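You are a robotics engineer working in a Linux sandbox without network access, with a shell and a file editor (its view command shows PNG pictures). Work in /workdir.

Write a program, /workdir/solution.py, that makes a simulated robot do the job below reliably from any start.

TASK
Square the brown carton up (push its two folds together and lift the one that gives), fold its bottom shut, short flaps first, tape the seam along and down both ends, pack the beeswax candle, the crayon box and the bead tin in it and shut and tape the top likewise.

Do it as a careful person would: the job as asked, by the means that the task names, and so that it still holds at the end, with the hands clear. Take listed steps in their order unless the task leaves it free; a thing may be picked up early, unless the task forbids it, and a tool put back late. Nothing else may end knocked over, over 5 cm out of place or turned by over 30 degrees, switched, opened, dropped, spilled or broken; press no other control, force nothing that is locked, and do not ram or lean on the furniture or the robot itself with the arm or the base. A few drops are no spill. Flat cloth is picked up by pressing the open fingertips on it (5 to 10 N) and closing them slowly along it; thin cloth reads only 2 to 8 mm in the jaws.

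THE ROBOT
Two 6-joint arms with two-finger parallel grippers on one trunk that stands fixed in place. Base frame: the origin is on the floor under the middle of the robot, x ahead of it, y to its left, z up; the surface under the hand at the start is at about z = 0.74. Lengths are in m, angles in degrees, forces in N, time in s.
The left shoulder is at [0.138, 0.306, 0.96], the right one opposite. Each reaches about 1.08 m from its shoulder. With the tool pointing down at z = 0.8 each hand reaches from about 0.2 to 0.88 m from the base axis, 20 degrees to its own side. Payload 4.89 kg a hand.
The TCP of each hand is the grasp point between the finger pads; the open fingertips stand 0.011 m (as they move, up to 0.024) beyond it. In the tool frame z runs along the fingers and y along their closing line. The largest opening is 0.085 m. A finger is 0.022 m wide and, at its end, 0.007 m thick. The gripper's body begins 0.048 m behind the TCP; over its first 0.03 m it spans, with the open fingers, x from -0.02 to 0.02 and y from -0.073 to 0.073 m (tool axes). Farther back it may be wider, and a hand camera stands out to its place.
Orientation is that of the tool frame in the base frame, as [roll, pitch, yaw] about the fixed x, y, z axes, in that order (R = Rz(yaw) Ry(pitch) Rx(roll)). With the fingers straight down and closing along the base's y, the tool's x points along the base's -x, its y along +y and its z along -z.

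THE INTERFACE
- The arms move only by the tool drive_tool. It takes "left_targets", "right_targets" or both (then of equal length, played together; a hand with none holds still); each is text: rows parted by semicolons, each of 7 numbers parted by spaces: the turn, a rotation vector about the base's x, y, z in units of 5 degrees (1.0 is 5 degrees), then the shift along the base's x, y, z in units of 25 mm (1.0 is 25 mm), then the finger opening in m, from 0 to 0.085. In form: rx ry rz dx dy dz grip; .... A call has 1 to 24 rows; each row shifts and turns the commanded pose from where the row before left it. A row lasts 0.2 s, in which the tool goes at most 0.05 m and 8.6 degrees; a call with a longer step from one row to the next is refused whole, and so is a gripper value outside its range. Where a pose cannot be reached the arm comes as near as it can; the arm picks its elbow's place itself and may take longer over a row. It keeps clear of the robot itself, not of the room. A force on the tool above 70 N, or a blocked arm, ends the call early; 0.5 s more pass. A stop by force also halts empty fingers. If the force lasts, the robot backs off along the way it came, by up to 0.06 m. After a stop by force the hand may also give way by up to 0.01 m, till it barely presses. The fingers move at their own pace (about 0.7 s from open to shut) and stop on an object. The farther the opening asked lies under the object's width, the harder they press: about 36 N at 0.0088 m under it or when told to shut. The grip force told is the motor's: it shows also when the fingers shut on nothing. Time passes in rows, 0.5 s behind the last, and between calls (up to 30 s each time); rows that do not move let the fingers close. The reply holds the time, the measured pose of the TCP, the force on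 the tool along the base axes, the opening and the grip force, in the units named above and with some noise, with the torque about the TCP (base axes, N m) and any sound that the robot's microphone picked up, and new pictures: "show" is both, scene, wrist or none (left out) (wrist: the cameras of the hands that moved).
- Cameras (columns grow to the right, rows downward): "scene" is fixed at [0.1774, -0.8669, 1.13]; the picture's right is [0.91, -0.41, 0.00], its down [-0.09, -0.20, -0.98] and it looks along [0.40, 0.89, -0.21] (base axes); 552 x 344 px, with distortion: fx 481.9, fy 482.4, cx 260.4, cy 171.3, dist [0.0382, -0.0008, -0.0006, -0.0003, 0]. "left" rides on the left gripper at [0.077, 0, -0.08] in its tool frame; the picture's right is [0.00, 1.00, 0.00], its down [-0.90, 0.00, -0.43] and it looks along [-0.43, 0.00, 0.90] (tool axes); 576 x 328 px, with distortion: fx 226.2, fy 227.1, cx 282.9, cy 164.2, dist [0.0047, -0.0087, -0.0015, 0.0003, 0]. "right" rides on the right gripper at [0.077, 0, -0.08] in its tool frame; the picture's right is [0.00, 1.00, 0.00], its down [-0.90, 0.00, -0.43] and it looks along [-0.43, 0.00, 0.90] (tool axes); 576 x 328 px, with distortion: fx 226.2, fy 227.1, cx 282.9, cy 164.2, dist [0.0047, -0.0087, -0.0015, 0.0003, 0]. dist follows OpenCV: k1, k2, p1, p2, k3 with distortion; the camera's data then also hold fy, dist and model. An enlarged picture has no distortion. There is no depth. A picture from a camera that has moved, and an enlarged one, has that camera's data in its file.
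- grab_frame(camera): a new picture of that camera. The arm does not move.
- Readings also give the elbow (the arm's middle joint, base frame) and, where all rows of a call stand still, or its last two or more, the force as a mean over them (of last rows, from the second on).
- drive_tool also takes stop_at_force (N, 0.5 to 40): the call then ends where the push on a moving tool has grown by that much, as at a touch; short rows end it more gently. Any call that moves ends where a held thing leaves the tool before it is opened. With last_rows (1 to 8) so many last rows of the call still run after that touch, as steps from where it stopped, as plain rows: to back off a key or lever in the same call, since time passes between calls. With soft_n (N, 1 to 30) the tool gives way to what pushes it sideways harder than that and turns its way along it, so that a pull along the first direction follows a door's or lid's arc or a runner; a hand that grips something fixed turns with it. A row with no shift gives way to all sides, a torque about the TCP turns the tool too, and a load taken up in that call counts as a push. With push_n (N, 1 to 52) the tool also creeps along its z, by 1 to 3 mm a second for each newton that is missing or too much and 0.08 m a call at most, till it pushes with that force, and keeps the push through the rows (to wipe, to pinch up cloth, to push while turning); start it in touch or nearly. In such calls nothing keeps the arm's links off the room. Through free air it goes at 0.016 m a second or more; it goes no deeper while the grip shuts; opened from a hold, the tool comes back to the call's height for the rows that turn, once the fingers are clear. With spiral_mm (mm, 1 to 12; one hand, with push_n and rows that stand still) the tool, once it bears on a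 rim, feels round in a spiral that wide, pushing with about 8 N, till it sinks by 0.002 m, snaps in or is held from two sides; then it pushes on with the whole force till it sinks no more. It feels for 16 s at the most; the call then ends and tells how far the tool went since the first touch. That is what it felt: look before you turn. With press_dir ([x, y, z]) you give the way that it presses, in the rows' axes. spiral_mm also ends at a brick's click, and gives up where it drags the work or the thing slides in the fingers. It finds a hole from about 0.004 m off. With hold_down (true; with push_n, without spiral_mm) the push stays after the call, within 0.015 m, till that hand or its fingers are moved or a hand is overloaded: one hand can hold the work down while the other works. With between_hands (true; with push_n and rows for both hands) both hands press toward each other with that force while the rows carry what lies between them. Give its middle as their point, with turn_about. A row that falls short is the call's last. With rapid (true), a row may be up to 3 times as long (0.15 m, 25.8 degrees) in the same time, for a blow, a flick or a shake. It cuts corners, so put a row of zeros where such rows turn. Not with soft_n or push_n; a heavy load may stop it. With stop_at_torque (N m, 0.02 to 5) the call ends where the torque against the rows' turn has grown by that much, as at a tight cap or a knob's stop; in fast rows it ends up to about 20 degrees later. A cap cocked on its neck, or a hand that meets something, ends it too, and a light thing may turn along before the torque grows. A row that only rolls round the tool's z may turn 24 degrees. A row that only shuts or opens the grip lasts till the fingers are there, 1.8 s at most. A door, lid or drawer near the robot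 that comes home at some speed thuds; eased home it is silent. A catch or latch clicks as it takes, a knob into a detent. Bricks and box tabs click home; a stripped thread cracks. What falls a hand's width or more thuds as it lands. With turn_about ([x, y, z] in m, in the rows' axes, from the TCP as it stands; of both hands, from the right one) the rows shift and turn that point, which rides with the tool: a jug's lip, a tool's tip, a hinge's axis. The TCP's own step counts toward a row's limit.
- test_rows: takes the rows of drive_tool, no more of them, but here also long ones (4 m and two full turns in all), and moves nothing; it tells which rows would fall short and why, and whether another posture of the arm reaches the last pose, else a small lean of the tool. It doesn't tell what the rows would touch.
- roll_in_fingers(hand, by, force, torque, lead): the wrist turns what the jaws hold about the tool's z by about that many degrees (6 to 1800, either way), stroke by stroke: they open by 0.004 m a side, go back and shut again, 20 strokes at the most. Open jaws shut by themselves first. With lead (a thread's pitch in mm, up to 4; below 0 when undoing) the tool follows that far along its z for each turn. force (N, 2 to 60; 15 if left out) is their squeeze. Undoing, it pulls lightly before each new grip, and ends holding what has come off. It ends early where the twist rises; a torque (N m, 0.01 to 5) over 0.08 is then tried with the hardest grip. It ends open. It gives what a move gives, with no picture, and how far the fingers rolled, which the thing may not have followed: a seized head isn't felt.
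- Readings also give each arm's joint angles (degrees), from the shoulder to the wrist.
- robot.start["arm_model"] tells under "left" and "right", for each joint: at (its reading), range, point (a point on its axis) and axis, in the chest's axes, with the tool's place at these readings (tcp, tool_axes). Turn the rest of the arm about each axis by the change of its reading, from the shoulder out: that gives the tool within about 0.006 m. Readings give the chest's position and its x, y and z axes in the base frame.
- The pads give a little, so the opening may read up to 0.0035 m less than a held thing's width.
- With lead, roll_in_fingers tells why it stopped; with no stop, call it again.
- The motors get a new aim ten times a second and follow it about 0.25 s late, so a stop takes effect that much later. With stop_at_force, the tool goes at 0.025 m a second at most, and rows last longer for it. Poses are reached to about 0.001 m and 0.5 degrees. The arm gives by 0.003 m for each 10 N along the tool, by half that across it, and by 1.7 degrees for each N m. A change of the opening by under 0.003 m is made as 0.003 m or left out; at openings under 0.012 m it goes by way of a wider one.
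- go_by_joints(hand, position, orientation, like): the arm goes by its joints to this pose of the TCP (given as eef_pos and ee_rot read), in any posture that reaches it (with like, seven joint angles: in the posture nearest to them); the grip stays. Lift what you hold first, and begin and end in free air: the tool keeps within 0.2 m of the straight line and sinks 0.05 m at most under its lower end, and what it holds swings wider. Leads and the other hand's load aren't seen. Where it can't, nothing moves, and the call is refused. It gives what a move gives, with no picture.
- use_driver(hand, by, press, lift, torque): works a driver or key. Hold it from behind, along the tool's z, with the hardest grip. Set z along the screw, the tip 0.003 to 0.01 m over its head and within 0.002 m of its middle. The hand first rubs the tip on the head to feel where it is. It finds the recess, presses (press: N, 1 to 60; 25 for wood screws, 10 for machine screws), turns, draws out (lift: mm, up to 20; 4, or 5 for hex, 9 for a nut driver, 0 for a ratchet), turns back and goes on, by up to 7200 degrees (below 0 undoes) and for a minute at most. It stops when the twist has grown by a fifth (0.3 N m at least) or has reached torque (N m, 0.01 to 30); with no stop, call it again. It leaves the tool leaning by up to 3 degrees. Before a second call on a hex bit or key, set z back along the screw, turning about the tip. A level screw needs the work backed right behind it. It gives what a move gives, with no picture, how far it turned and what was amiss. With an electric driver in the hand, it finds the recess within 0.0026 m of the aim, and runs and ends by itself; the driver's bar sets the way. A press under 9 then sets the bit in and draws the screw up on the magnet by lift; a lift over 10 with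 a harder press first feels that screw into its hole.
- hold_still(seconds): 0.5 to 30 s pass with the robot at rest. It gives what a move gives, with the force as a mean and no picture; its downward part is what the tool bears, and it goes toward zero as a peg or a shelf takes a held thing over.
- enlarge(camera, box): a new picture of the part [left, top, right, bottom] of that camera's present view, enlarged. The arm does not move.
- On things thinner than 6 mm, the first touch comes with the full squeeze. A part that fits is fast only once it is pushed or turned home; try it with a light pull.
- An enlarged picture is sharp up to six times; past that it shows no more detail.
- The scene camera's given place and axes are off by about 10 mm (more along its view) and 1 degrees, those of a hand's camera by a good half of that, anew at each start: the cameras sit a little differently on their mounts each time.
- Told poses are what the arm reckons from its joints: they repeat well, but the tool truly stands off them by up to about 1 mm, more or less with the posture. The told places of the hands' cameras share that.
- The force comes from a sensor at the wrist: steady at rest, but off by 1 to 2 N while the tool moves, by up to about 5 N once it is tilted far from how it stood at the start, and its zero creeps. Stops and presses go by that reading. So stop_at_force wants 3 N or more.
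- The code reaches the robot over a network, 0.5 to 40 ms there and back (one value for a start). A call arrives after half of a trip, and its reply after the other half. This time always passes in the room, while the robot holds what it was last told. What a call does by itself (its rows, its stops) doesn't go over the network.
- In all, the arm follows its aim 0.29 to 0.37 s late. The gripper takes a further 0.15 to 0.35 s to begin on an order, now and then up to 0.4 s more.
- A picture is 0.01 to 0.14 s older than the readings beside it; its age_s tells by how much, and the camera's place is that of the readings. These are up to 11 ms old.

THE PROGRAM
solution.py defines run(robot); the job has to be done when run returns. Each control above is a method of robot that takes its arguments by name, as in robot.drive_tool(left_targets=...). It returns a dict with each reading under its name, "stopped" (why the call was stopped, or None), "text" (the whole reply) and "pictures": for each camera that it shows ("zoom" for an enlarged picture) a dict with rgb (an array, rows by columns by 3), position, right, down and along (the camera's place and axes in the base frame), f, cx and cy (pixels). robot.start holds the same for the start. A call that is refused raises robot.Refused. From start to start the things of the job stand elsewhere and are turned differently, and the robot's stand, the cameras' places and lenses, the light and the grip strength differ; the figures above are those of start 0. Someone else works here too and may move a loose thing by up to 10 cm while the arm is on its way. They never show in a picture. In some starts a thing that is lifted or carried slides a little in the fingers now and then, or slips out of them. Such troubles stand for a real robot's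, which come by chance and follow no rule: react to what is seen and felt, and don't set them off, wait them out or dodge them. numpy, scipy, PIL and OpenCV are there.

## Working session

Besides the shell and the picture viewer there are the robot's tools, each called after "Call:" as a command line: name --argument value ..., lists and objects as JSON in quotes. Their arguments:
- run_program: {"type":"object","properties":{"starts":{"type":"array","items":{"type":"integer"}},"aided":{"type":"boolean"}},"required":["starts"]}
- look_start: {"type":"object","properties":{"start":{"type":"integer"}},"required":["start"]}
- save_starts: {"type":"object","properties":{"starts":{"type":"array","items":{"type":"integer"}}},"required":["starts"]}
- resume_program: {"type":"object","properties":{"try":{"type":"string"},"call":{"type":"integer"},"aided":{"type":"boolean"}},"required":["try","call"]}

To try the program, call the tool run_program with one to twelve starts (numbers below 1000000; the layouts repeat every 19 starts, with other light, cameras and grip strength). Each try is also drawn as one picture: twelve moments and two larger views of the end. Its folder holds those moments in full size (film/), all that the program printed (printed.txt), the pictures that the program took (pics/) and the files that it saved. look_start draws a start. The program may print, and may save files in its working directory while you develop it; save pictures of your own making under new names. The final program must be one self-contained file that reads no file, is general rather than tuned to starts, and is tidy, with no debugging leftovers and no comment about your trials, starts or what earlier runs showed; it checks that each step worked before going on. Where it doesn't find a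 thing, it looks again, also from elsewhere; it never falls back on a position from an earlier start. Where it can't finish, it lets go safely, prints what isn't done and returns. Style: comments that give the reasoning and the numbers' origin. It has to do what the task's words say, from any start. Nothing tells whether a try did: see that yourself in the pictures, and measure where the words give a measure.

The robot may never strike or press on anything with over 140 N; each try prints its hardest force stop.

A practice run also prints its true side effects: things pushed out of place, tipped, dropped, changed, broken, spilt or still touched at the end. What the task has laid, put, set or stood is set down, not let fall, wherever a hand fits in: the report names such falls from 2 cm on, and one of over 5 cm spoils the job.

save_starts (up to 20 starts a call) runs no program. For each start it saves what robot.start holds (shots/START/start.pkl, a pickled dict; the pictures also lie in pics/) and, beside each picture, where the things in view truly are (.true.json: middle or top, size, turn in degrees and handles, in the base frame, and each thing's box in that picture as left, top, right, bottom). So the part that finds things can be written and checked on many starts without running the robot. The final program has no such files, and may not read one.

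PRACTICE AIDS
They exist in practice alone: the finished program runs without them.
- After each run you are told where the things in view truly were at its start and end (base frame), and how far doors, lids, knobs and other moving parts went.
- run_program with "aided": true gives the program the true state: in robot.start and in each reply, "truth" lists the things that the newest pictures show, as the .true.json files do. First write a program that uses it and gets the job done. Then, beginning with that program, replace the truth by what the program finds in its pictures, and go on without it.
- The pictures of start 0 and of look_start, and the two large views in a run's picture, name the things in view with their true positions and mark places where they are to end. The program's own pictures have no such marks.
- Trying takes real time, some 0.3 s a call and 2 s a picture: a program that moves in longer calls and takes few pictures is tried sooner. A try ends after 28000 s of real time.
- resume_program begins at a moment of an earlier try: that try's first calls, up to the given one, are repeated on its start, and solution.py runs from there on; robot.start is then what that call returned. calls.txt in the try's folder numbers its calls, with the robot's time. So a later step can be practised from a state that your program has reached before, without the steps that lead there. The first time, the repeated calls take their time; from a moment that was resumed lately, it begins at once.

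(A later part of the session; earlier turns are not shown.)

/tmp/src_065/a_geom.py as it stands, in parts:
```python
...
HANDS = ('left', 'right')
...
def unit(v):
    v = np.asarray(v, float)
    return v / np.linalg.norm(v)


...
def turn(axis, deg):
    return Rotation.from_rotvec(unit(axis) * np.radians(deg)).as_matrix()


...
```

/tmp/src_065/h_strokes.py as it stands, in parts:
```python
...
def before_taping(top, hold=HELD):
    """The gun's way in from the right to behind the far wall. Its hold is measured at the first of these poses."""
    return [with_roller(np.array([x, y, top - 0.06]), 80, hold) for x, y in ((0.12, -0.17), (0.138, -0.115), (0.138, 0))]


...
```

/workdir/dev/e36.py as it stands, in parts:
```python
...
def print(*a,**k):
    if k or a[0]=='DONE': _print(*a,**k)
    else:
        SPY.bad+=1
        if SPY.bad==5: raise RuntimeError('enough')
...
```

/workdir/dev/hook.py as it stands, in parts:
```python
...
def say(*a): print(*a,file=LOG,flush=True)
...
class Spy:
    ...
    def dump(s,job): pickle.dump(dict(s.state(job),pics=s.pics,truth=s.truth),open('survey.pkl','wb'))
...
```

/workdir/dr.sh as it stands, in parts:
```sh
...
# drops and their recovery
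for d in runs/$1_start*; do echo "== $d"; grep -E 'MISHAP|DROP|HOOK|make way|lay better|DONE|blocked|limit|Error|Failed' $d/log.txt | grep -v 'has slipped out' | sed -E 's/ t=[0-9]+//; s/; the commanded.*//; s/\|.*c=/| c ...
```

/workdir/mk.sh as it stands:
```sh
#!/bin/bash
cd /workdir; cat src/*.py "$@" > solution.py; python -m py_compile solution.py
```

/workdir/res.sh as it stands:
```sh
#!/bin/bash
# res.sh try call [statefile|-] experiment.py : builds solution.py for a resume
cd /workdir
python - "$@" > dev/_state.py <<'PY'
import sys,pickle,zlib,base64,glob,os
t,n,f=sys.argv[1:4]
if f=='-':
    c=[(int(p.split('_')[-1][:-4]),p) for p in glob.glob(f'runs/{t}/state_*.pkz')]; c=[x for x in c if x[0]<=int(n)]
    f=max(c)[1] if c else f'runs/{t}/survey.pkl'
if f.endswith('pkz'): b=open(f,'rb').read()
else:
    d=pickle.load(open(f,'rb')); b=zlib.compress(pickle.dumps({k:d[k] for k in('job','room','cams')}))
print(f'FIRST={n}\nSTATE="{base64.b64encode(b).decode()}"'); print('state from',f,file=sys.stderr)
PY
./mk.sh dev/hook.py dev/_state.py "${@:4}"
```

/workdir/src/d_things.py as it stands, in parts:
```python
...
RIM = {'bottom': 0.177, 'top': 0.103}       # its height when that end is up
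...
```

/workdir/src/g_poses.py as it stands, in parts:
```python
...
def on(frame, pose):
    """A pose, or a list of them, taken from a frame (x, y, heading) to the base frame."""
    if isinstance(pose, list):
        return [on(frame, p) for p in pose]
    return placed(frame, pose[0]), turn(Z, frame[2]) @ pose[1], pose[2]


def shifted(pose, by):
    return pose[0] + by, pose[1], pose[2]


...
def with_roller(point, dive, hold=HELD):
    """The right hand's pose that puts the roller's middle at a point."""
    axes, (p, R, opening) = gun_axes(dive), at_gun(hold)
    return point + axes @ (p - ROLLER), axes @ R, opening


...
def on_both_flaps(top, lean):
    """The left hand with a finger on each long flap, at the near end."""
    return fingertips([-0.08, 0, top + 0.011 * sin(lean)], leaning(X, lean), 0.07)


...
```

Call:
run_program --starts '[122,127,126,117,119,120,121,123,124,125,128,129]' --aided true

```text
start 122: the program ran to its end; ended at 558 s after 277 calls; force stops 0; side effects: none; picture: runs/067_start122/film.png
truly, at the start (base frame, m): brown carton middle [0.628, -0.371, 0.742], turned -134.0 degrees; beeswax candle middle [0.846, -0.241, 0.765], turned -34.0 degrees; brown carton inside top [0.596, -0.34, 0.818], turned -134.0 degrees; crayon box middle [0.895, -0.168, 0.763], turned -34.0 degrees; bead tin middle [0.944, -0.094, 0.763], turned -34.0 degrees; brown carton back wall middle [0.524, -0.478, 0.751], turned to 178.0 degrees (shut 90.0, open 0.0); brown carton back top flap middle [0.588, -0.54, 0.751], turned to 0.0 degrees (shut 90.0, open 0.0); blue tape gun middle [0.432, -0.628, 0.769], turned -48.0 degrees; brown carton back bottom flap middle [0.46, -0.416, 0.751], turned to 0.0 degrees (shut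 90.0, open 0.0); brown carton right bottom flap middle [0.438, -0.444, 0.744], turned to -0.0 degrees (shut 90.0, open 0.0); brown carton front top flap middle [0.692, -0.432, 0.742], turned to 0.0 degrees (shut 90.0, open 0.0); brown carton front bottom flap middle [0.564, -0.309, 0.742], turned to 0.0 degrees (shut 90.0, open 0.0); brown carton left wall middle [0.653, -0.345, 0.748], turned to 2.0 degrees (shut 90.0, open 0.0); brown carton left top flap middle [0.714, -0.405, 0.748], turned to 0.0 degrees (shut 90.0, open 0.0); brown carton left bottom flap middle [0.592, -0.286, 0.748], turned to 0.0 degrees (shut 90.0, open 0.0); leaflet middle [0.852, -0.637, 0.873], turned -129.0 degrees
truly, at the end (base frame, m): brown carton middle [0.662, -0.253, 0.866], turned -180.0 degrees; beeswax candle middle [0.846, -0.236, 0.765], turned -34.0 degrees; crayon box middle [0.896, -0.164, 0.763], turned -35.0 degrees; bead tin middle [0.946, -0.091, 0.763], turned -35.0 degrees; brown carton back bottom flap middle [0.662, -0.381, 0.946], turned to 41.9 degrees (shut 90.0, open 0.0); brown carton front bottom flap middle [0.662, -0.28, 0.944], turned to 44.4 degrees (shut 90.0, open 0.0); brown carton right bottom flap middle [0.588, -0.33, 0.916], turned to 86.3 degrees (shut 90.0, open 0.0); brown carton left bottom flap middle [0.736, -0.33, 0.916], turned to 86.5 degrees (shut 90.0, open 0.0); brown carton back wall middle [0.662, -0.407, 0.866], turned to 90.2 degrees (shut 90.0, open 0.0); brown carton right wall middle [0.55, -0.33, 0.866], turned to 89.8 degrees (shut 90.0, open 0.0); brown carton left wall middle [0.774, -0.33, 0.866], turned to 89.8 degrees (shut 90.0, open 0.0)
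truly, parts that move: brown carton back wall turns from 90 (shut) to 0 (open) degrees: 178 at the start, 45 to 178 on the way, 90.2 at the end; brown carton back top flap turns from 90 (shut) to 0 (open) degrees: 0 at the start, 0 to 3.6 on the way, 1.5 at the end; brown carton back bottom flap turns from 90 (shut) to 0 (open) degrees: 0 at the start, 0 to 89.8 on the way, 41.9 at the end; brown carton right bottom flap turns from 90 (shut) to 0 (open) degrees: -0 at the start, -0 to 95 on the way, 86.3 at the end; brown carton front top flap turns from 90 (shut) to 0 (open) degrees: 0 at the start, -0.3 to 2.6 on the way, 1.1 at the end; brown carton front bottom flap turns from 90 (shut) to 0 (open) degrees: 0 at the start, -1.7 to 85.5 on the way, 44.4 at the end; brown carton left wall turns from 90 (shut) to 0 (open) degrees: 2 at the start, 2 to 135.1 on the way, 89.8 at the end; brown carton left top flap turns from 90 (shut) to 0 (open) degrees: 0 at the start, 0 to 0 on the way, 0 at the end
tape the bottom: the left hand does not reach its goal
tape the bottom: the left hand does not reach its goal
tape the bottom: the left hand does not reach its goal
tape the bottom: the left hand does not reach its goal
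tape the bottom: the tape gun does not sit in the fingers as it should
"solution.py", line 2000, in main
    job.do(*step)
    ~~~~~~^^^^^^^
  File "solution.py", line 1896, in do
    raise Failed('five attempts have failed')
<run_path>.Failed: five attempts have failed

start 127: the program ran to its end; ended at 746 s after 401 calls; force stops 0; side effects: none; picture: runs/067_start127/film.png
truly, at the start (base frame, m): beeswax candle middle [1.005, 0.036, 0.765], turned -9.0 degrees; brown carton inside top [0.753, -0.064, 0.818], turned -124.0 degrees; crayon box middle [1.018, 0.123, 0.763], turned -9.0 degrees; bead tin middle [1.031, 0.21, 0.763], turned -9.0 degrees; blue tape gun middle [0.545, -0.357, 0.769], turned -46.0 degrees; brown carton right bottom flap middle [0.617, -0.196, 0.744], turned to -0.0 degrees (shut 90.0, open 0.0); brown carton back bottom flap middle [0.633, -0.164, 0.751], turned to 0.0 degrees (shut 90.0, open 0.0); brown carton back wall middle [0.707, -0.213, 0.751], turned to 178.0 degrees (shut 90.0, open 0.0); brown carton back top flap middle [0.781, -0.262, 0.751], turned to 0.0 degrees (shut 90.0, open 0.0); brown carton front bottom flap middle [0.716, -0.039, 0.742], turned to 0.0 degrees (shut 90.0, open 0.0); brown carton left bottom flap middle [0.739, -0.012, 0.748], turned to 0.0 degrees (shut 90.0, open 0.0); brown carton left wall middle [0.809, -0.059, 0.748], turned to 2.0 degrees (shut 90.0, open 0.0); brown carton front top flap middle [0.864, -0.138, 0.742], turned to 0.0 degrees (shut 90.0, open 0.0); pink t-shirt middle [0.533, -0.614, 0.772], its own corners (two of the hem, then the upper outer ends) [[0.442, -0.561, 0.742], [0.495, -0.634, 0.741], [0.533, -0.716, 0.743], [0.572, -0.521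, 0.741]], the middle of its top edge [0.625, -0.658, 0.749], 23% lying open; brown carton left top flap middle [0.88, -0.106, 0.748], turned to 0.0 degrees (shut 90.0, open 0.0)
truly, at the end (base frame, m): brown carton middle [0.737, -0.032, 0.792], turned -4.0 degrees; pink t-shirt middle [0.533, -0.614, 0.772], its own corners (two of the hem, then the upper outer ends) [[0.442, -0.561, 0.742], [0.495, -0.634, 0.741], [0.533, -0.716, 0.743], [0.572, -0.521, 0.741]], the middle of its top edge [0.625, -0.658, 0.749], 23% lying open; blue tape gun middle [0.543, -0.358, 0.769], turned -47.0 degrees
truly, parts that move: brown carton right bottom flap turns from 90 (shut) to 0 (open) degrees: -0 at the start, -0 to 98.3 on the way, 89.7 at the end; brown carton back bottom flap turns from 90 (shut) to 0 (open) degrees: 0 at the start, 0 to 90 on the way, 90 at the end; brown carton back wall turns from 90 (shut) to 0 (open) degrees: 178 at the start, 45 to 178 on the way, 90.8 at the end; brown carton back top flap turns from 90 (shut) to 0 (open) degrees: 0 at the start, 0 to 90 on the way, 89.9 at the end; brown carton front bottom flap turns from 90 (shut) to 0 (open) degrees: 0 at the start, 0 to 90 on the way, 90 at the end; brown carton left bottom flap turns from 90 (shut) to 0 (open) degrees: 0 at the start, 0 to 97 on the way, 89.7 at the end; brown carton left wall turns from 90 (shut) to 0 (open) degrees: 2 at the start, 2 to 135.1 on the way, 89.2 at the end; brown carton front top flap turns from 90 (shut) to 0 (open) degrees: 0 at the start, -0.5 to 90 on the way, 90 at the end
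DONE

start 126: the program ran to its end; ended at 615 s after 348 calls; force stops 0; side effects: none; picture: runs/067_start126/film.png
truly, at the start (base frame, m): brown carton middle [0.552, 0.066, 0.742], turned -73.0 degrees; beeswax candle middle [0.5, 0.478, 0.765], turned -137.0 degrees; brown carton inside top [0.51, 0.053, 0.818], turned -73.0 degrees; crayon box middle [0.559, 0.413, 0.763], turned -137.0 degrees; bead tin middle [0.619, 0.348, 0.763], turned -137.0 degrees; brown carton left wall middle [0.542, 0.1, 0.748], turned to 2.0 degrees (shut 90.0, open 0.0); brown carton back wall middle [0.596, -0.077, 0.751], turned to 178.0 degrees (shut 90.0, open 0.0); brown carton front bottom flap middle [0.467, 0.041, 0.742], turned to 0.0 degrees (shut 90.0, open 0.0); brown carton left bottom flap middle [0.461, 0.075, 0.748], turned to 0.0 degrees (shut 90.0, open 0.0); brown carton front top flap middle [0.637, 0.092, 0.742], turned to 0.0 degrees (shut 90.0, open 0.0); brown carton left top flap middle [0.623, 0.125, 0.748], turned to 0.0 degrees (shut 90.0, open 0.0); brown carton back bottom flap middle [0.511, -0.103, 0.751], turned to 0.0 degrees (shut 90.0, open 0.0); brown carton back top flap middle [0.681, -0.051, 0.751], turned to 0.0 degrees (shut 90.0, open 0.0); red project board middle [0.559, 0.413, 0.744], turned -137.0 degrees; blue tape gun middle [0.615, -0.254, 0.769], turned 5.0 degrees; leaflet middle [0.878, 0.19, 0.873], turned -70.0 degrees
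truly, at the end (base frame, m): brown carton middle [0.601, 0.149, 0.792], turned -11.0 degrees; red project board middle [0.559, 0.413, 0.744], turned -137.0 degrees; pink t-shirt middle [0.761, -0.457, 0.772], its own corners (two of the hem, then the upper outer ends) [[0.659, -0.484, 0.742], [0.748, -0.499, 0.741], [0.834, -0.529, 0.743], [0.723, -0.364, 0.741]], the middle of its top edge [0.857, -0.423, 0.749], 23% lying open; blue tape gun middle [0.614, -0.255, 0.769], turned 5.0 degrees
truly, parts that move: brown carton left wall turns from 90 (shut) to 0 (open) degrees: 2 at the start, 2 to 135.1 on the way, 87.4 at the end; brown carton back wall turns from 90 (shut) to 0 (open) degrees: 178 at the start, 45 to 178 on the way, 92.6 at the end; brown carton front bottom flap turns from 90 (shut) to 0 (open) degrees: 0 at the start, 0 to 90 on the way, 90 at the end; brown carton left bottom flap turns from 90 (shut) to 0 (open) degrees: 0 at the start, 0 to 96.6 on the way, 89.7 at the end; brown carton front top flap turns from 90 (shut) to 0 (open) degrees: 0 at the start, -3.6 to 90.1 on the way, 90.1 at the end; brown carton left top flap turns from 90 (shut) to 0 (open) degrees: 0 at the start, 0 to 101.4 on the way, 89.7 at the end; brown carton back bottom flap turns from 90 (shut) to 0 (open) degrees: 0 at the start, 0 to 90.1 on the way, 90 at the end; brown carton back top flap turns from 90 (shut) to 0 (open) degrees: 0 at the start, 0 to 90.1 on the way, 89.9 at the end
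DONE

start 117: the program ran to its end; ended at 636 s after 354 calls; force stops 0; side effects: none; picture: runs/067_start117/film.png
truly, at the start (base frame, m): brown carton middle [0.686, 0.165, 0.742], turned -118.0 degrees; beeswax candle middle [0.698, 0.406, 0.765], turned -91.0 degrees; brown carton inside top [0.647, 0.186, 0.818], turned -118.0 degrees; crayon box middle [0.786, 0.404, 0.763], turned -91.0 degrees; bead tin middle [0.873, 0.402, 0.763], turned -91.0 degrees; brown carton back wall middle [0.615, 0.033, 0.751], turned to 178.0 degrees (shut 90.0, open 0.0); brown carton right bottom flap middle [0.524, 0.042, 0.744], turned to -0.0 degrees (shut 90.0, open 0.0); brown carton back bottom flap middle [0.537, 0.075, 0.751], turned to 0.0 degrees (shut 90.0, open 0.0); brown carton back top flap middle [0.694, -0.009, 0.751], turned to 0.0 degrees (shut 90.0, open 0.0); blue tape gun middle [0.642, -0.238, 0.769], turned -13.0 degrees; brown carton front bottom flap middle [0.608, 0.207, 0.742], turned to 0.0 degrees (shut 90.0, open 0.0); brown carton front top flap middle [0.764, 0.123, 0.742], turned to 0.0 degrees (shut 90.0, open 0.0); brown carton left wall middle [0.703, 0.196, 0.748], turned to 2.0 degrees (shut 90.0, open 0.0); brown carton left bottom flap middle [0.628, 0.236, 0.748], turned to 0.0 degrees (shut 90.0, open 0.0); brown carton left top flap middle [0.778, 0.156, 0.748], turned to 0.0 degrees (shut 90.0, open 0.0); red project board middle [0.786, 0.404, 0.744], turned -91.0 degrees
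truly, at the end (base frame, m): brown carton middle [0.635, 0.176, 0.792], turned -5.0 degrees; blue tape gun middle [0.642, -0.24, 0.769], turned -14.0 degrees; pink t-shirt middle [0.811, -0.457, 0.772], its own corners (two of the hem, then the upper outer ends) [[0.709, -0.484, 0.742], [0.798, -0.499, 0.741], [0.884, -0.529, 0.743], [0.773, -0.364, 0.741]], the middle of its top edge [0.907, -0.423, 0.749], 23% lying open
truly, parts that move: brown carton back wall turns from 90 (shut) to 0 (open) degrees: 178 at the start, 45 to 178 on the way, 91.8 at the end; brown carton right bottom flap turns from 90 (shut) to 0 (open) degrees: -0 at the start, -0 to 100.7 on the way, 89.7 at the end; brown carton back bottom flap turns from 90 (shut) to 0 (open) degrees: 0 at the start, 0 to 90 on the way, 90 at the end; brown carton back top flap turns from 90 (shut) to 0 (open) degrees: 0 at the start, 0 to 90.3 on the way, 90 at the end; brown carton front bottom flap turns from 90 (shut) to 0 (open) degrees: 0 at the start, 0 to 90.1 on the way, 90 at the end; brown carton front top flap turns from 90 (shut) to 0 (open) degrees: 0 at the start, -0.6 to 90.3 on the way, 90.3 at the end; brown carton left wall turns from 90 (shut) to 0 (open) degrees: 2 at the start, 2 to 135.1 on the way, 88.2 at the end; brown carton left bottom flap turns from 90 (shut) to 0 (open) degrees: 0 at the start, 0 to 95.9 on the way, 89.7 at the end
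pack the beeswax candle: the fingers do not get down beside the beeswax candle
DONE

start 119: the program ran to its end; ended at 647 s after 355 calls; force stops 0; side effects: none; picture: runs/067_start119/film.png
truly, at the start (base frame, m): brown carton middle [0.655, 0.106, 0.742], turned -67.0 degrees; beeswax candle middle [0.698, 0.321, 0.765], turned 14.0 degrees; brown carton inside top [0.614, 0.089, 0.818], turned -67.0 degrees; crayon box middle [0.677, 0.406, 0.763], turned 14.0 degrees; bead tin middle [0.657, 0.492, 0.763], turned 14.0 degrees; brown carton back bottom flap middle [0.632, -0.066, 0.751], turned to 0.0 degrees (shut 90.0, open 0.0); brown carton right bottom flap middle [0.649, -0.097, 0.744], turned to -0.0 degrees (shut 90.0, open 0.0); brown carton back wall middle [0.714, -0.031, 0.751], turned to 178.0 degrees (shut 90.0, open 0.0); brown carton front bottom flap middle [0.573, 0.072, 0.742], turned to 0.0 degrees (shut 90.0, open 0.0); brown carton left bottom flap middle [0.563, 0.105, 0.748], turned to 0.0 degrees (shut 90.0, open 0.0); blue tape gun middle [0.662, -0.264, 0.769], turned 5.0 degrees; brown carton left wall middle [0.641, 0.139, 0.748], turned to 2.0 degrees (shut 90.0, open 0.0); brown carton back top flap middle [0.795, 0.003, 0.751], turned to 0.0 degrees (shut 90.0, open 0.0); brown carton front top flap middle [0.737, 0.141, 0.742], turned to 0.0 degrees (shut 90.0, open 0.0); brown carton left top flap middle [0.719, 0.172, 0.748], turned to 0.0 degrees (shut 90.0, open 0.0); red project board middle [0.677, 0.406, 0.744], turned 14.0 degrees
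truly, at the end (base frame, m): brown carton middle [0.669, 0.122, 0.792], turned -18.0 degrees; red project board middle [0.677, 0.406, 0.744], turned 14.0 degrees
truly, parts that move: brown carton back bottom flap turns from 90 (shut) to 0 (open) degrees: 0 at the start, 0 to 90 on the way, 90 at the end; brown carton right bottom flap turns from 90 (shut) to 0 (open) degrees: -0 at the start, -0 to 98.5 on the way, 89.7 at the end; brown carton back wall turns from 90 (shut) to 0 (open) degrees: 178 at the start, 45 to 178 on the way, 91.5 at the end; brown carton front bottom flap turns from 90 (shut) to 0 (open) degrees: 0 at the start, 0 to 90 on the way, 89.9 at the end; brown carton left bottom flap turns from 90 (shut) to 0 (open) degrees: 0 at the start, 0 to 96.4 on the way, 89.7 at the end; brown carton left wall turns from 90 (shut) to 0 (open) degrees: 2 at the start, 2 to 135.1 on the way, 88.5 at the end; brown carton back top flap turns from 90 (shut) to 0 (open) degrees: 0 at the start, 0 to 90 on the way, 89.8 at the end; brown carton front top flap turns from 90 (shut) to 0 (open) degrees: 0 at the start, -0.6 to 90.1 on the way, 90.1 at the end
DONE

start 120: the program ran to its end; ended at 615 s after 343 calls; force stops 0; side effects: none; picture: runs/067_start120/film.png
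truly, at the start (base frame, m): brown carton middle [0.537, 0.183, 0.742], turned -69.0 degrees; beeswax candle middle [0.616, 0.494, 0.765], turned 119.0 degrees; brown carton inside top [0.496, 0.166, 0.818], turned -69.0 degrees; crayon box middle [0.539, 0.451, 0.763], turned 119.0 degrees; bead tin middle [0.462, 0.408, 0.763], turned 119.0 degrees; brown carton back wall middle [0.592, 0.043, 0.751], turned to 178.0 degrees (shut 90.0, open 0.0); brown carton back bottom flap middle [0.509, 0.011, 0.751], turned to 0.0 degrees (shut 90.0, open 0.0); brown carton right bottom flap middle [0.526, -0.021, 0.744], turned to -0.0 degrees (shut 90.0, open 0.0); brown carton right wall middle [0.605, 0.01, 0.744], turned to 2.0 degrees (shut 90.0, open 0.0); brown carton back top flap middle [0.675, 0.075, 0.751], turned to 0.0 degrees (shut 90.0, open 0.0); brown carton right top flap middle [0.684, 0.041, 0.744], turned to -0.0 degrees (shut 90.0, open 0.0); blue tape gun middle [0.516, -0.201, 0.769], turned -10.0 degrees; brown carton front bottom flap middle [0.455, 0.15, 0.742], turned to 0.0 degrees (shut 90.0, open 0.0); red project board middle [0.539, 0.451, 0.744], turned 119.0 degrees; brown carton left bottom flap middle [0.445, 0.185, 0.748], turned to 0.0 degrees (shut 90.0, open 0.0); brown carton left wall middle [0.525, 0.215, 0.748], turned to 2.0 degrees (shut 90.0, open 0.0)
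truly, at the end (base frame, m): brown carton middle [0.536, 0.226, 0.792], turned 3.0 degrees; pink t-shirt middle [0.711, -0.407, 0.772], its own corners (two of the hem, then the upper outer ends) [[0.609, -0.434, 0.742], [0.698, -0.449, 0.741], [0.784, -0.479, 0.743], [0.673, -0.314, 0.741]], the middle of its top edge [0.807, -0.373, 0.749], 23% lying open; red project board middle [0.539, 0.451, 0.744], turned 119.0 degrees; blue tape gun middle [0.516, -0.204, 0.769], turned -11.0 degrees
truly, parts that move: brown carton back wall turns from 90 (shut) to 0 (open) degrees: 178 at the start, 45 to 178 on the way, 92.6 at the end; brown carton back bottom flap turns from 90 (shut) to 0 (open) degrees: 0 at the start, 0 to 90.1 on the way, 90 at the end; brown carton right bottom flap turns from 90 (shut) to 0 (open) degrees: -0 at the start, -0 to 99.5 on the way, 89.7 at the end; brown carton right wall turns from 90 (shut) to 0 (open) degrees: 2 at the start, 2 to 135 on the way, 87.4 at the end; brown carton back top flap turns from 90 (shut) to 0 (open) degrees: 0 at the start, 0 to 89.9 on the way, 89.8 at the end; brown carton right top flap turns from 90 (shut) to 0 (open) degrees: -0 at the start, -0 to 95.8 on the way, 89.7 at the end; brown carton front bottom flap turns from 90 (shut) to 0 (open) degrees: 0 at the start, 0 to 90.2 on the way, 90 at the end; brown carton left bottom flap turns from 90 (shut) to 0 (open) degrees: 0 at the start, 0 to 95.8 on the way, 89.7 at the end
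DONE

start 121: the program ran to its end; ended at 649 s after 363 calls; force stops 0; side effects: none; picture: runs/067_start121/film.png
truly, at the start (base frame, m): brown carton middle [0.632, 0.119, 0.742], turned -79.0 degrees; beeswax candle middle [0.785, 0.408, 0.765], turned 88.0 degrees; brown carton inside top [0.588, 0.111, 0.818], turned -79.0 degrees; crayon box middle [0.697, 0.412, 0.763], turned 88.0 degrees; bead tin middle [0.609, 0.415, 0.763], turned 88.0 degrees; brown carton back bottom flap middle [0.572, -0.044, 0.751], turned to 0.0 degrees (shut 90.0, open 0.0); brown carton back wall middle [0.66, -0.028, 0.751], turned to 178.0 degrees (shut 90.0, open 0.0); brown carton back top flap middle [0.747, -0.011, 0.751], turned to 0.0 degrees (shut 90.0, open 0.0); blue tape gun middle [0.624, -0.254, 0.769], turned -7.0 degrees; brown carton front bottom flap middle [0.544, 0.103, 0.742], turned to 0.0 degrees (shut 90.0, open 0.0); brown carton left bottom flap middle [0.542, 0.138, 0.748], turned to 0.0 degrees (shut 90.0, open 0.0); brown carton left wall middle [0.625, 0.154, 0.748], turned to 2.0 degrees (shut 90.0, open 0.0); brown carton front top flap middle [0.719, 0.136, 0.742], turned to 0.0 degrees (shut 90.0, open 0.0); red project board middle [0.697, 0.412, 0.744], turned 88.0 degrees; brown carton left top flap middle [0.709, 0.17, 0.748], turned to 0.0 degrees (shut 90.0, open 0.0)
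truly, at the end (base frame, m): brown carton middle [0.632, 0.178, 0.792], turned -5.0 degrees; blue tape gun middle [0.626, -0.255, 0.769], turned -8.0 degrees; pink t-shirt middle [0.811, -0.457, 0.772], its own corners (two of the hem, then the upper outer ends) [[0.709, -0.484, 0.742], [0.798, -0.499, 0.741], [0.884, -0.529, 0.743], [0.773, -0.364, 0.741]], the middle of its top edge [0.907, -0.423, 0.749], 23% lying open
truly, parts that move: brown carton back bottom flap turns from 90 (shut) to 0 (open) degrees: 0 at the start, 0 to 90 on the way, 90 at the end; brown carton back wall turns from 90 (shut) to 0 (open) degrees: 178 at the start, 45 to 178 on the way, 92.6 at the end; brown carton back top flap turns from 90 (shut) to 0 (open) degrees: 0 at the start, 0 to 89.9 on the way, 89.7 at the end; brown carton front bottom flap turns from 90 (shut) to 0 (open) degrees: 0 at the start, 0 to 90.1 on the way, 89.9 at the end; brown carton left bottom flap turns from 90 (shut) to 0 (open) degrees: 0 at the start, 0 to 96.4 on the way, 89.7 at the end; brown carton left wall turns from 90 (shut) to 0 (open) degrees: 2 at the start, 2 to 135.1 on the way, 87.4 at the end; brown carton front top flap turns from 90 (shut) to 0 (open) degrees: 0 at the start, -0.5 to 90.1 on the way, 90 at the end; brown carton left top flap turns from 90 (shut) to 0 (open) degrees: 0 at the start, 0 to 98.4 on the way, 89.7 at the end
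pack the crayon box: the fingers do not get down beside the crayon box
DONE

start 123: the program ran to its end; ended at 607 s after 340 calls; force stops 0; side effects: none; picture: runs/067_start123/film.png
truly, at the start (base frame, m): brown carton middle [0.719, 0.153, 0.742], turned -91.0 degrees; beeswax candle middle [0.693, 0.521, 0.765], turned -160.0 degrees; brown carton inside top [0.674, 0.153, 0.818], turned -91.0 degrees; crayon box middle [0.723, 0.438, 0.763], turned -160.0 degrees; bead tin middle [0.753, 0.355, 0.763], turned -160.0 degrees; brown carton back bottom flap middle [0.628, 0.004, 0.751], turned to 0.0 degrees (shut 90.0, open 0.0); brown carton back wall middle [0.717, 0.003, 0.751], turned to 178.0 degrees (shut 90.0, open 0.0); brown carton front bottom flap middle [0.63, 0.154, 0.742], turned to 0.0 degrees (shut 90.0, open 0.0); brown carton left bottom flap middle [0.634, 0.189, 0.748], turned to 0.0 degrees (shut 90.0, open 0.0); brown carton back top flap middle [0.806, 0.002, 0.751], turned to 0.0 degrees (shut 90.0, open 0.0); blue tape gun middle [0.725, -0.229, 0.769], turned -1.0 degrees; red project board middle [0.723, 0.438, 0.744], turned -160.0 degrees; brown carton left wall middle [0.719, 0.188, 0.748], turned to 2.0 degrees (shut 90.0, open 0.0); brown carton front top flap middle [0.808, 0.152, 0.742], turned to 0.0 degrees (shut 90.0, open 0.0); brown carton left top flap middle [0.804, 0.187, 0.748], turned to 0.0 degrees (shut 90.0, open 0.0)
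truly, at the end (base frame, m): brown carton middle [0.667, 0.136, 0.792], turned 0.0 degrees; red project board middle [0.723, 0.438, 0.744], turned -160.0 degrees
truly, parts that move: brown carton back bottom flap turns from 90 (shut) to 0 (open) degrees: 0 at the start, 0 to 90.1 on the way, 90 at the end; brown carton back wall turns from 90 (shut) to 0 (open) degrees: 178 at the start, 45 to 178 on the way, 92 at the end; brown carton front bottom flap turns from 90 (shut) to 0 (open) degrees: 0 at the start, 0 to 90.2 on the way, 90 at the end; brown carton left bottom flap turns from 90 (shut) to 0 (open) degrees: 0 at the start, 0 to 96.4 on the way, 89.7 at the end; brown carton back top flap turns from 90 (shut) to 0 (open) degrees: 0 at the start, 0 to 90.1 on the way, 89.9 at the end; brown carton left wall turns from 90 (shut) to 0 (open) degrees: 2 at the start, 2 to 135.1 on the way, 88 at the end; brown carton front top flap turns from 90 (shut) to 0 (open) degrees: 0 at the start, -0.5 to 90.3 on the way, 90.2 at the end; brown carton left top flap turns from 90 (shut) to 0 (open) degrees: 0 at the start, 0 to 98.7 on the way, 89.9 at the end
DONE

start 124: the program ran to its end; ended at 626 s after 348 calls; force stops 0; side effects: none; picture: runs/067_start124/film.png
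truly, at the start (base frame, m): brown carton middle [0.645, 0.098, 0.742], turned -90.0 degrees; beeswax candle middle [0.805, 0.301, 0.765], turned 63.0 degrees; brown carton inside top [0.6, 0.098, 0.818], turned -90.0 degrees; crayon box middle [0.726, 0.34, 0.763], turned 63.0 degrees; bead tin middle [0.647, 0.38, 0.763], turned 63.0 degrees; brown carton back bottom flap middle [0.557, -0.052, 0.751], turned to 0.0 degrees (shut 90.0, open 0.0); brown carton right bottom flap middle [0.561, -0.087, 0.744], turned to -0.0 degrees (shut 90.0, open 0.0); brown carton back wall middle [0.645, -0.052, 0.751], turned to 178.0 degrees (shut 90.0, open 0.0); brown carton front bottom flap middle [0.556, 0.098, 0.742], turned to 0.0 degrees (shut 90.0, open 0.0); brown carton back top flap middle [0.734, -0.051, 0.751], turned to 0.0 degrees (shut 90.0, open 0.0); brown carton left bottom flap middle [0.56, 0.133, 0.748], turned to 0.0 degrees (shut 90.0, open 0.0); brown carton left wall middle [0.645, 0.133, 0.748], turned to 2.0 degrees (shut 90.0, open 0.0); blue tape gun middle [0.693, -0.224, 0.769], turned -4.0 degrees; brown carton front top flap middle [0.734, 0.098, 0.742], turned to 0.0 degrees (shut 90.0, open 0.0); red project board middle [0.726, 0.34, 0.744], turned 63.0 degrees; brown carton left top flap middle [0.73, 0.134, 0.748], turned to 0.0 degrees (shut 90.0, open 0.0)
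truly, at the end (base frame, m): brown carton middle [0.624, 0.15, 0.792], turned 2.0 degrees
truly, parts that move: brown carton back bottom flap turns from 90 (shut) to 0 (open) degrees: 0 at the start, 0 to 90 on the way, 90 at the end; brown carton right bottom flap turns from 90 (shut) to 0 (open) degrees: -0 at the start, -0 to 98.7 on the way, 89.7 at the end; brown carton back wall turns from 90 (shut) to 0 (open) degrees: 178 at the start, 45 to 178 on the way, 91.7 at the end; brown carton front bottom flap turns from 90 (shut) to 0 (open) degrees: 0 at the start, 0 to 90.1 on the way, 90 at the end; brown carton back top flap turns from 90 (shut) to 0 (open) degrees: 0 at the start, 0 to 89.9 on the way, 89.8 at the end; brown carton left bottom flap turns from 90 (shut) to 0 (open) degrees: 0 at the start, 0 to 96 on the way, 89.7 at the end; brown carton left wall turns from 90 (shut) to 0 (open) degrees: 2 at the start, 2 to 135.1 on the way, 88.3 at the end; brown carton front top flap turns from 90 (shut) to 0 (open) degrees: 0 at the start, -0.4 to 90 on the way, 90 at the end
DONE

start 125: the program ran to its end; ended at 644 s after 357 calls; force stops 0; side effects: none; picture: runs/067_start125/film.png
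truly, at the start (base frame, m): brown carton middle [0.67, 0.192, 0.742], turned -86.0 degrees; beeswax candle middle [0.58, 0.535, 0.765], turned -142.0 degrees; brown carton inside top [0.625, 0.189, 0.818], turned -86.0 degrees; crayon box middle [0.634, 0.466, 0.763], turned -142.0 degrees; bead tin middle [0.689, 0.397, 0.763], turned -142.0 degrees; brown carton back bottom flap middle [0.592, 0.036, 0.751], turned to 0.0 degrees (shut 90.0, open 0.0); red project board middle [0.634, 0.466, 0.744], turned -142.0 degrees; brown carton back wall middle [0.681, 0.042, 0.751], turned to 178.0 degrees (shut 90.0, open 0.0); brown carton front bottom flap middle [0.581, 0.185, 0.742], turned to 0.0 degrees (shut 90.0, open 0.0); brown carton left bottom flap middle [0.583, 0.221, 0.748], turned to 0.0 degrees (shut 90.0, open 0.0); brown carton back top flap middle [0.77, 0.049, 0.751], turned to -0.1 degrees (shut 90.0, open 0.0); brown carton left wall middle [0.667, 0.227, 0.748], turned to 2.0 degrees (shut 90.0, open 0.0); blue tape gun middle [0.613, -0.218, 0.769], turned -2.0 degrees; brown carton front top flap middle [0.759, 0.199, 0.742], turned to 0.0 degrees (shut 90.0, open 0.0); brown carton left top flap middle [0.752, 0.233, 0.748], turned to 0.0 degrees (shut 90.0, open 0.0); leaflet middle [0.928, 0.067, 0.873], turned -98.0 degrees
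truly, at the end (base frame, m): brown carton middle [0.576, 0.205, 0.792], turned 1.0 degrees; red project board middle [0.634, 0.466, 0.744], turned -142.0 degrees; blue tape gun middle [0.611, -0.219, 0.769], turned -2.0 degrees; pink t-shirt middle [0.811, -0.407, 0.772], its own corners (two of the hem, then the upper outer ends) [[0.71, -0.434, 0.742], [0.798, -0.448, 0.741], [0.884, -0.479, 0.743], [0.773, -0.313, 0.741]], the middle of its top edge [0.907, -0.373, 0.749], 23% lying open
truly, parts that move: brown carton back bottom flap turns from 90 (shut) to 0 (open) degrees: 0 at the start, 0 to 90.3 on the way, 90 at the end; brown carton back wall turns from 90 (shut) to 0 (open) degrees: 178 at the start, 45 to 178 on the way, 92.6 at the end; brown carton front bottom flap turns from 90 (shut) to 0 (open) degrees: 0 at the start, 0 to 90.3 on the way, 90 at the end; brown carton left bottom flap turns from 90 (shut) to 0 (open) degrees: 0 at the start, 0 to 95.8 on the way, 89.7 at the end; brown carton back top flap turns from 90 (shut) to 0 (open) degrees: -0.1 at the start, -0.6 to 89.8 on the way, 89.6 at the end; brown carton left wall turns from 90 (shut) to 0 (open) degrees: 2 at the start, 2 to 135.1 on the way, 87.4 at the end; brown carton front top flap turns from 90 (shut) to 0 (open) degrees: 0 at the start, -1.1 to 90.1 on the way, 90.1 at the end; brown carton left top flap turns from 90 (shut) to 0 (open) degrees: 0 at the start, 0 to 99.5 on the way, 89.7 at the end
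pack the beeswax candle: the fingers have missed the beeswax candle
DONE

start 128: the program ran to its end; ended at 616 s after 341 calls; force stops 0; side effects: none; picture: runs/067_start128/film.png
truly, at the start (base frame, m): brown carton middle [0.712, 0.116, 0.742], turned -90.0 degrees; beeswax candle middle [0.802, 0.424, 0.765], turned 101.0 degrees; brown carton inside top [0.667, 0.115, 0.818], turned -90.0 degrees; crayon box middle [0.716, 0.407, 0.763], turned 101.0 degrees; bead tin middle [0.63, 0.39, 0.763], turned 101.0 degrees; brown carton back bottom flap middle [0.624, -0.035, 0.751], turned to 0.0 degrees (shut 90.0, open 0.0); brown carton right bottom flap middle [0.628, -0.07, 0.744], turned to -0.0 degrees (shut 90.0, open 0.0); brown carton back wall middle [0.713, -0.034, 0.751], turned to 178.0 degrees (shut 90.0, open 0.0); red project board middle [0.716, 0.407, 0.744], turned 101.0 degrees; brown carton front bottom flap middle [0.623, 0.115, 0.742], turned to 0.0 degrees (shut 90.0, open 0.0); blue tape gun middle [0.669, -0.248, 0.769], turned -11.0 degrees; brown carton left bottom flap middle [0.627, 0.15, 0.748], turned to 0.0 degrees (shut 90.0, open 0.0); brown carton back top flap middle [0.802, -0.034, 0.751], turned to 0.0 degrees (shut 90.0, open 0.0); brown carton left wall middle [0.712, 0.151, 0.748], turned to 2.0 degrees (shut 90.0, open 0.0); brown carton front top flap middle [0.801, 0.116, 0.742], turned to 0.0 degrees (shut 90.0, open 0.0); brown carton left top flap middle [0.797, 0.151, 0.748], turned to 0.0 degrees (shut 90.0, open 0.0)
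truly, at the end (base frame, m): brown carton middle [0.643, 0.165, 0.792], turned -3.0 degrees
truly, parts that move: brown carton back bottom flap turns from 90 (shut) to 0 (open) degrees: 0 at the start, 0 to 90 on the way, 90 at the end; brown carton right bottom flap turns from 90 (shut) to 0 (open) degrees: -0 at the start, -0 to 100 on the way, 89.7 at the end; brown carton back wall turns from 90 (shut) to 0 (open) degrees: 178 at the start, 45 to 178 on the way, 91.8 at the end; brown carton front bottom flap turns from 90 (shut) to 0 (open) degrees: 0 at the start, 0 to 90.1 on the way, 90 at the end; brown carton left bottom flap turns from 90 (shut) to 0 (open) degrees: 0 at the start, 0 to 96.3 on the way, 89.7 at the end; brown carton back top flap turns from 90 (shut) to 0 (open) degrees: 0 at the start, 0 to 90 on the way, 89.8 at the end; brown carton left wall turns from 90 (shut) to 0 (open) degrees: 2 at the start, 2 to 135.1 on the way, 88.2 at the end; brown carton front top flap turns from 90 (shut) to 0 (open) degrees: 0 at the start, -1.1 to 90.1 on the way, 90.1 at the end
DONE

start 129: the program ran to its end; ended at 725 s after 407 calls; force stops 0; side effects: none; picture: runs/067_start129/film.png
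truly, at the start (base frame, m): brown carton middle [0.606, 0.086, 0.742], turned -85.0 degrees; beeswax candle middle [0.538, 0.277, 0.765], turned 0.0 degrees; brown carton inside top [0.562, 0.082, 0.819], turned -85.0 degrees; crayon box middle [0.537, 0.365, 0.763], turned 0.0 degrees; bead tin middle [0.537, 0.453, 0.763], turned 0.0 degrees; brown carton back wall middle [0.619, -0.063, 0.751], turned to 178.0 degrees (shut 90.0, open 0.0); brown carton back top flap middle [0.707, -0.056, 0.751], turned to 0.0 degrees (shut 90.0, open 0.0); brown carton back bottom flap middle [0.53, -0.071, 0.751], turned to 0.0 degrees (shut 90.0, open 0.0); blue tape gun middle [0.605, -0.23, 0.769], turned -13.0 degrees; brown carton front top flap middle [0.695, 0.094, 0.742], turned to -0.0 degrees (shut 90.0, open 0.0); brown carton left wall middle [0.603, 0.121, 0.748], turned to 2.0 degrees (shut 90.0, open 0.0); brown carton front bottom flap middle [0.518, 0.079, 0.742], turned to -0.0 degrees (shut 90.0, open 0.0); brown carton left top flap middle [0.688, 0.128, 0.748], turned to 0.0 degrees (shut 90.0, open 0.0); brown carton left bottom flap middle [0.519, 0.114, 0.748], turned to 0.0 degrees (shut 90.0, open 0.0); red project board middle [0.537, 0.365, 0.744], turned 0.0 degrees; leaflet middle [0.911, 0.134, 0.873], turned -71.0 degrees
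truly, at the end (base frame, m): brown carton middle [0.604, 0.19, 0.792], turned -4.0 degrees; pink t-shirt middle [0.761, -0.457, 0.772], its own corners (two of the hem, then the upper outer ends) [[0.659, -0.484, 0.742], [0.748, -0.499, 0.741], [0.834, -0.529, 0.743], [0.723, -0.364, 0.741]], the middle of its top edge [0.857, -0.423, 0.749], 23% lying open; blue tape gun middle [0.607, -0.233, 0.769], turned -14.0 degrees; red project board middle [0.537, 0.365, 0.744], turned 0.0 degrees
truly, parts that move: brown carton back wall turns from 90 (shut) to 0 (open) degrees: 178 at the start, 45 to 178 on the way, 92.6 at the end; brown carton back top flap turns from 90 (shut) to 0 (open) degrees: 0 at the start, 0 to 90 on the way, 89.8 at the end; brown carton back bottom flap turns from 90 (shut) to 0 (open) degrees: 0 at the start, -1.4 to 90 on the way, 90 at the end; brown carton front top flap turns from 90 (shut) to 0 (open) degrees: -0 at the start, -1.2 to 90.1 on the way, 90.1 at the end; brown carton left wall turns from 90 (shut) to 0 (open) degrees: 2 at the start, 2 to 135.1 on the way, 87.4 at the end; brown carton front bottom flap turns from 90 (shut) to 0 (open) degrees: -0 at the start, -0 to 90.1 on the way, 90 at the end; brown carton left top flap turns from 90 (shut) to 0 (open) degrees: 0 at the start, 0 to 99.4 on the way, 89.8 at the end; brown carton left bottom flap turns from 90 (shut) to 0 (open) degrees: 0 at the start, 0 to 95.8 on the way, 89.7 at the end
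pack the beeswax candle: the fingers have missed the beeswax candle
pack the bead tin: the bead tin has slipped out of the fingers
DONE
```

```bash
cd /workdir; grep -E "site ease|keep|out of reach|MISHAP|\] hold|variants" runs/067_start122/log.txt | sed 's/; the commanded.*//' | cut -c1-210 | head -30; grep -c "out of reach" runs/067*/log.txt | tr '\n' ' '; grep -h "keep" runs/067*/log.txt | awk '$4<0.4' | wc -l;  grep -h "\] tape \[" runs/067*/log.txt | sed -E 's/.*tape \[//; s/\]//' | python -c "
import sys
print([min(map(float,l.split(','))) for l in sys.stdin])"
```

```text
[14 t=16] site ease -0.0099 [0.6645, -0.3436, 0.0]
[14 t=16] site ease 0.2995 [0.6615, -0.3286, 0.0]
[56 t=96] keep 0.2344 0.2995
[91 t=161] keep -0.3047 0.2995
[137 t=247] hold [-0.0548, -0.0046, 43.0826] 0.5956
    138 left hand out of reach, approached as far as the arm can: row 5 (row 5: the arm would meet the other arm; short by 0.01 m and 6.0 degrees)
[138 t=248] MISHAP tape the bottom the left hand does not reach its goal
    139 left hand out of reach, approached as far as the arm can: row 1 (row 1: the arm would meet the other arm; short by 0.013 m and 0.0 degrees)
    140 left hand out of reach, approached as far as the arm can: row 1 (row 1: the arm would meet the other arm; short by 0.016 m and 0.0 degrees)
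    141 left hand out of reach, approached as far as the arm can: row 1 (row 1: the arm would meet the other arm; short by 0.016 m and 0.0 degrees)
    142 left hand out of reach, approached as far as the arm can: row 1 (row 1: the arm would meet the other arm; short by 0.016 m and 0.0 degrees)
[157 t=291] keep 0.3158 0.2995
[169 t=316] hold [-0.0564, 0.0006, 39.8176] 0.4417
    170 left hand out of reach, approached as far as the arm can: row 6 (row 6: the arm would meet the other arm; short by 0.012 m and 7.0 degrees)
[170 t=318] MISHAP tape the bottom the left hand does not reach its goal
    171 left hand out of reach, approached as far as the arm can: row 1 (row 1: the arm would meet the other arm; short by 0.013 m and 0.0 degrees)
    172 left hand out of reach, approached as far as the arm can: row 1 (row 1: the arm would meet the other arm; short by 0.022 m and 0.0 degrees)
[187 t=358] keep 0.3081 0.2995
[199 t=383] hold [-0.0557, 0.001, 39.3901] 0.4116
    200 left hand out of reach, approached as far as the arm can: row 5 (row 5: the arm would meet the other arm; short by 0.007 m and 4.0 degrees)
[200 t=385] MISHAP tape the bottom the left hand does not reach its goal
    201 left hand out of reach, approached as far as the arm can: row 1 (row 1: the arm would meet the other arm; short by 0.013 m and 0.0 degrees)
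    202 left hand out of reach, approached as far as the arm can: row 1 (row 1: the arm would meet the other arm; short by 0.018 m and 0.0 degrees)
    203 left hand out of reach, approached as far as the arm can: row 1 (row 1: the arm would meet the other arm; short by 0.018 m and 0.0 degrees)
    204 left hand out of reach, approached as far as the arm can: row 1 (row 1: the arm would meet the other arm; short by 0.018 m and 0.0 degrees)
[219 t=427] keep 0.3047 0.2995
[231 t=452] hold [-0.0567, -0.0003, 40.2383] 0.4194
    232 left hand out of reach, approached as far as the arm can: row 6 (row 6: the arm would meet the other arm; short by 0.012 m and 7.0 degrees)
[232 t=454] MISHAP tape the bottom the left hand does not reach its goal
    233 left hand out of reach, approached as far as the arm can: row 1 (row 1: the arm would meet the other arm; short by 0.013 m and 0.0 degrees)
runs/067_start117/log.txt:0 runs/067_start119/log.txt:0 runs/067_start120/log.txt:0 runs/067_start121/log.txt:0 runs/067_start122/log.txt:18 runs/067_start123/log.txt:0 runs/067_start124/log.txt:0 runs/067_start125/log.txt:0 runs/067_start126/log.txt:0 runs/067_start127/log.txt:0 runs/067_start128/log.txt:0 runs/067_start129/log.txt:0 7
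[1.09, 0.97, 1.17, 0.82, 1.21, 0.9, 1.04, 0.75, 1.05, 1.04, 0.98, 0.98, 1.19, 1.12, 1.19, 1.07, 1.18, 1.07, 1.06, 0.96, 0.88, 0.75]
```

```bash
cd /workdir; cat > dev/e39.py <<'E'
def main(job):
    rng=np.random.default_rng(0); site=job.site; out=[]; now={h:job.arms.aim[h] for h in HANDS}
    def rows(a,way):
        L=[]
        for b in way:
            L.append(' '.join(f'{v:.5f}' for v in np.r_[np.degrees(Rotation.from_matrix(b[1]@a[1].T).as_rotvec())/5,(b[0]-a[0])/.025,b[2]])); a=b
        return '; '.join(L)
    for k in range(150):
        top=RIM['bottom' if k%3 else 'top']+.0045
        r=before_taping(top)+[with_roller(np.array([x,0,top+z]),a) for x,z,a in ((0.135,-.06,100),(.128,.006,100),(.135,-.06,90),(.128,.006,90),(.05,.012,60))]
        r=on(site,shifted(r[rng.integers(len(r))],rng.normal(0,.01,3)))
        l=on_both_flaps(top,rng.uniform(15,65)); l=on(site,(l[0]+rng.normal(0,.02,3)+.03*Z,turn(Z,rng.uniform(-30,5))@l[1],.07))
        d=unit(np.array([-.3,-1,.1])+rng.normal(0,.25,3))
        L=[shifted(l,d*s) for s in np.arange(-.09,.08,.008)][:22]
        t=SPY.r.test_rows(left_targets=rows(now['left'],[shifted(now['left'],.15*Y+.03*X),L[0]]+L[1:]),right_targets=rows(now['right'],[now['right']]+[r]*len(L)))
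        t=t['text'] if isinstance(t,dict) else t
        if k<3: say(t[:500])
        out.append((L,r,t))
    pickle.dump(out,open('tests.pkl','wb'))
E
./res.sh 067_start122 137 - dev/e39.py
```

```text
state from runs/067_start122/state_133.pkz
```

Call:
resume_program --try "067_start122" --call 137 --aided true

```text
start 122: the program ran to its end; ended at 250 s after 150 calls; force stops 0; side effects: parcel gun is still touched; picture: runs/068_start122/film.png
truly, at the start (base frame, m): brown carton middle [0.628, -0.371, 0.742], turned -134.0 degrees; beeswax candle middle [0.846, -0.241, 0.765], turned -34.0 degrees; brown carton inside top [0.596, -0.34, 0.818], turned -134.0 degrees; crayon box middle [0.895, -0.168, 0.763], turned -34.0 degrees; bead tin middle [0.944, -0.094, 0.763], turned -34.0 degrees; brown carton back wall middle [0.524, -0.478, 0.751], turned to 178.0 degrees (shut 90.0, open 0.0); brown carton back top flap middle [0.588, -0.54, 0.751], turned to 0.0 degrees (shut 90.0, open 0.0); blue tape gun middle [0.432, -0.628, 0.769], turned -48.0 degrees; brown carton back bottom flap middle [0.46, -0.416, 0.751], turned to 0.0 degrees (shut 90.0, open 0.0); brown carton right bottom flap middle [0.438, -0.444, 0.744], turned to -0.0 degrees (shut 90.0, open 0.0); brown carton front top flap middle [0.692, -0.432, 0.742], turned to 0.0 degrees (shut 90.0, open 0.0); brown carton front bottom flap middle [0.564, -0.309, 0.742], turned to 0.0 degrees (shut 90.0, open 0.0); brown carton left wall middle [0.653, -0.345, 0.748], turned to 2.0 degrees (shut 90.0, open 0.0); brown carton left top flap middle [0.714, -0.405, 0.748], turned to 0.0 degrees (shut 90.0, open 0.0); brown carton left bottom flap middle [0.592,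 -0.286, 0.748], turned to 0.0 degrees (shut 90.0, open 0.0); leaflet middle [0.852, -0.637, 0.873], turned -129.0 degrees
truly, at the end (base frame, m): brown carton middle [0.662, -0.253, 0.866], turned -180.0 degrees; beeswax candle middle [0.846, -0.236, 0.765], turned -34.0 degrees; brown carton inside top [0.662, -0.33, 0.911], turned -180.0 degrees; crayon box middle [0.896, -0.164, 0.763], turned -35.0 degrees; bead tin middle [0.946, -0.091, 0.763], turned -35.0 degrees; blue tape gun middle [0.804, -0.5, 1.009], turned 13.0 degrees; brown carton back bottom flap middle [0.662, -0.381, 0.946], turned to 41.9 degrees (shut 90.0, open 0.0); brown carton right bottom flap middle [0.588, -0.33, 0.916], turned to 86.3 degrees (shut 90.0, open 0.0); brown carton front bottom flap middle [0.662, -0.28, 0.944], turned to 44.4 degrees (shut 90.0, open 0.0); brown carton right wall middle [0.55, -0.33, 0.866], turned to 89.8 degrees (shut 90.0, open 0.0); brown carton back wall middle [0.662, -0.407, 0.866], turned to 90.2 degrees (shut 90.0, open 0.0); brown carton left bottom flap middle [0.736, -0.33, 0.916], turned to 86.5 degrees (shut 90.0, open 0.0); brown carton left wall middle [0.774, -0.33, 0.866], turned to 89.8 degrees (shut 90.0, open 0.0); leaflet middle [0.852, -0.637, 0.873], turned -129.0 degrees; brown carton right top flap middle [0.55, -0.33, 0.782], turned to 0.0 degrees (shut 90.0, open 0.0); brown carton back top flap middle [0.662, -0.406, 0.778], turned to 1.5 degrees (shut 90.0, open 0.0)
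truly, parts that move: brown carton back wall turns from 90 (shut) to 0 (open) degrees: 178 at the start, 45 to 178 on the way, 90.2 at the end; brown carton back top flap turns from 90 (shut) to 0 (open) degrees: 0 at the start, 0 to 3.6 on the way, 1.5 at the end; brown carton back bottom flap turns from 90 (shut) to 0 (open) degrees: 0 at the start, 0 to 89.8 on the way, 41.9 at the end; brown carton right bottom flap turns from 90 (shut) to 0 (open) degrees: -0 at the start, -0 to 95 on the way, 86.3 at the end; brown carton front top flap turns from 90 (shut) to 0 (open) degrees: 0 at the start, -0.3 to 2.6 on the way, 1.1 at the end; brown carton front bottom flap turns from 90 (shut) to 0 (open) degrees: 0 at the start, -1.7 to 85.5 on the way, 44.4 at the end; brown carton left wall turns from 90 (shut) to 0 (open) degrees: 2 at the start, 2 to 135.1 on the way, 89.8 at the end; brown carton left top flap turns from 90 (shut) to 0 (open) degrees: 0 at the start, 0 to 0 on the way, 0 at the end
```

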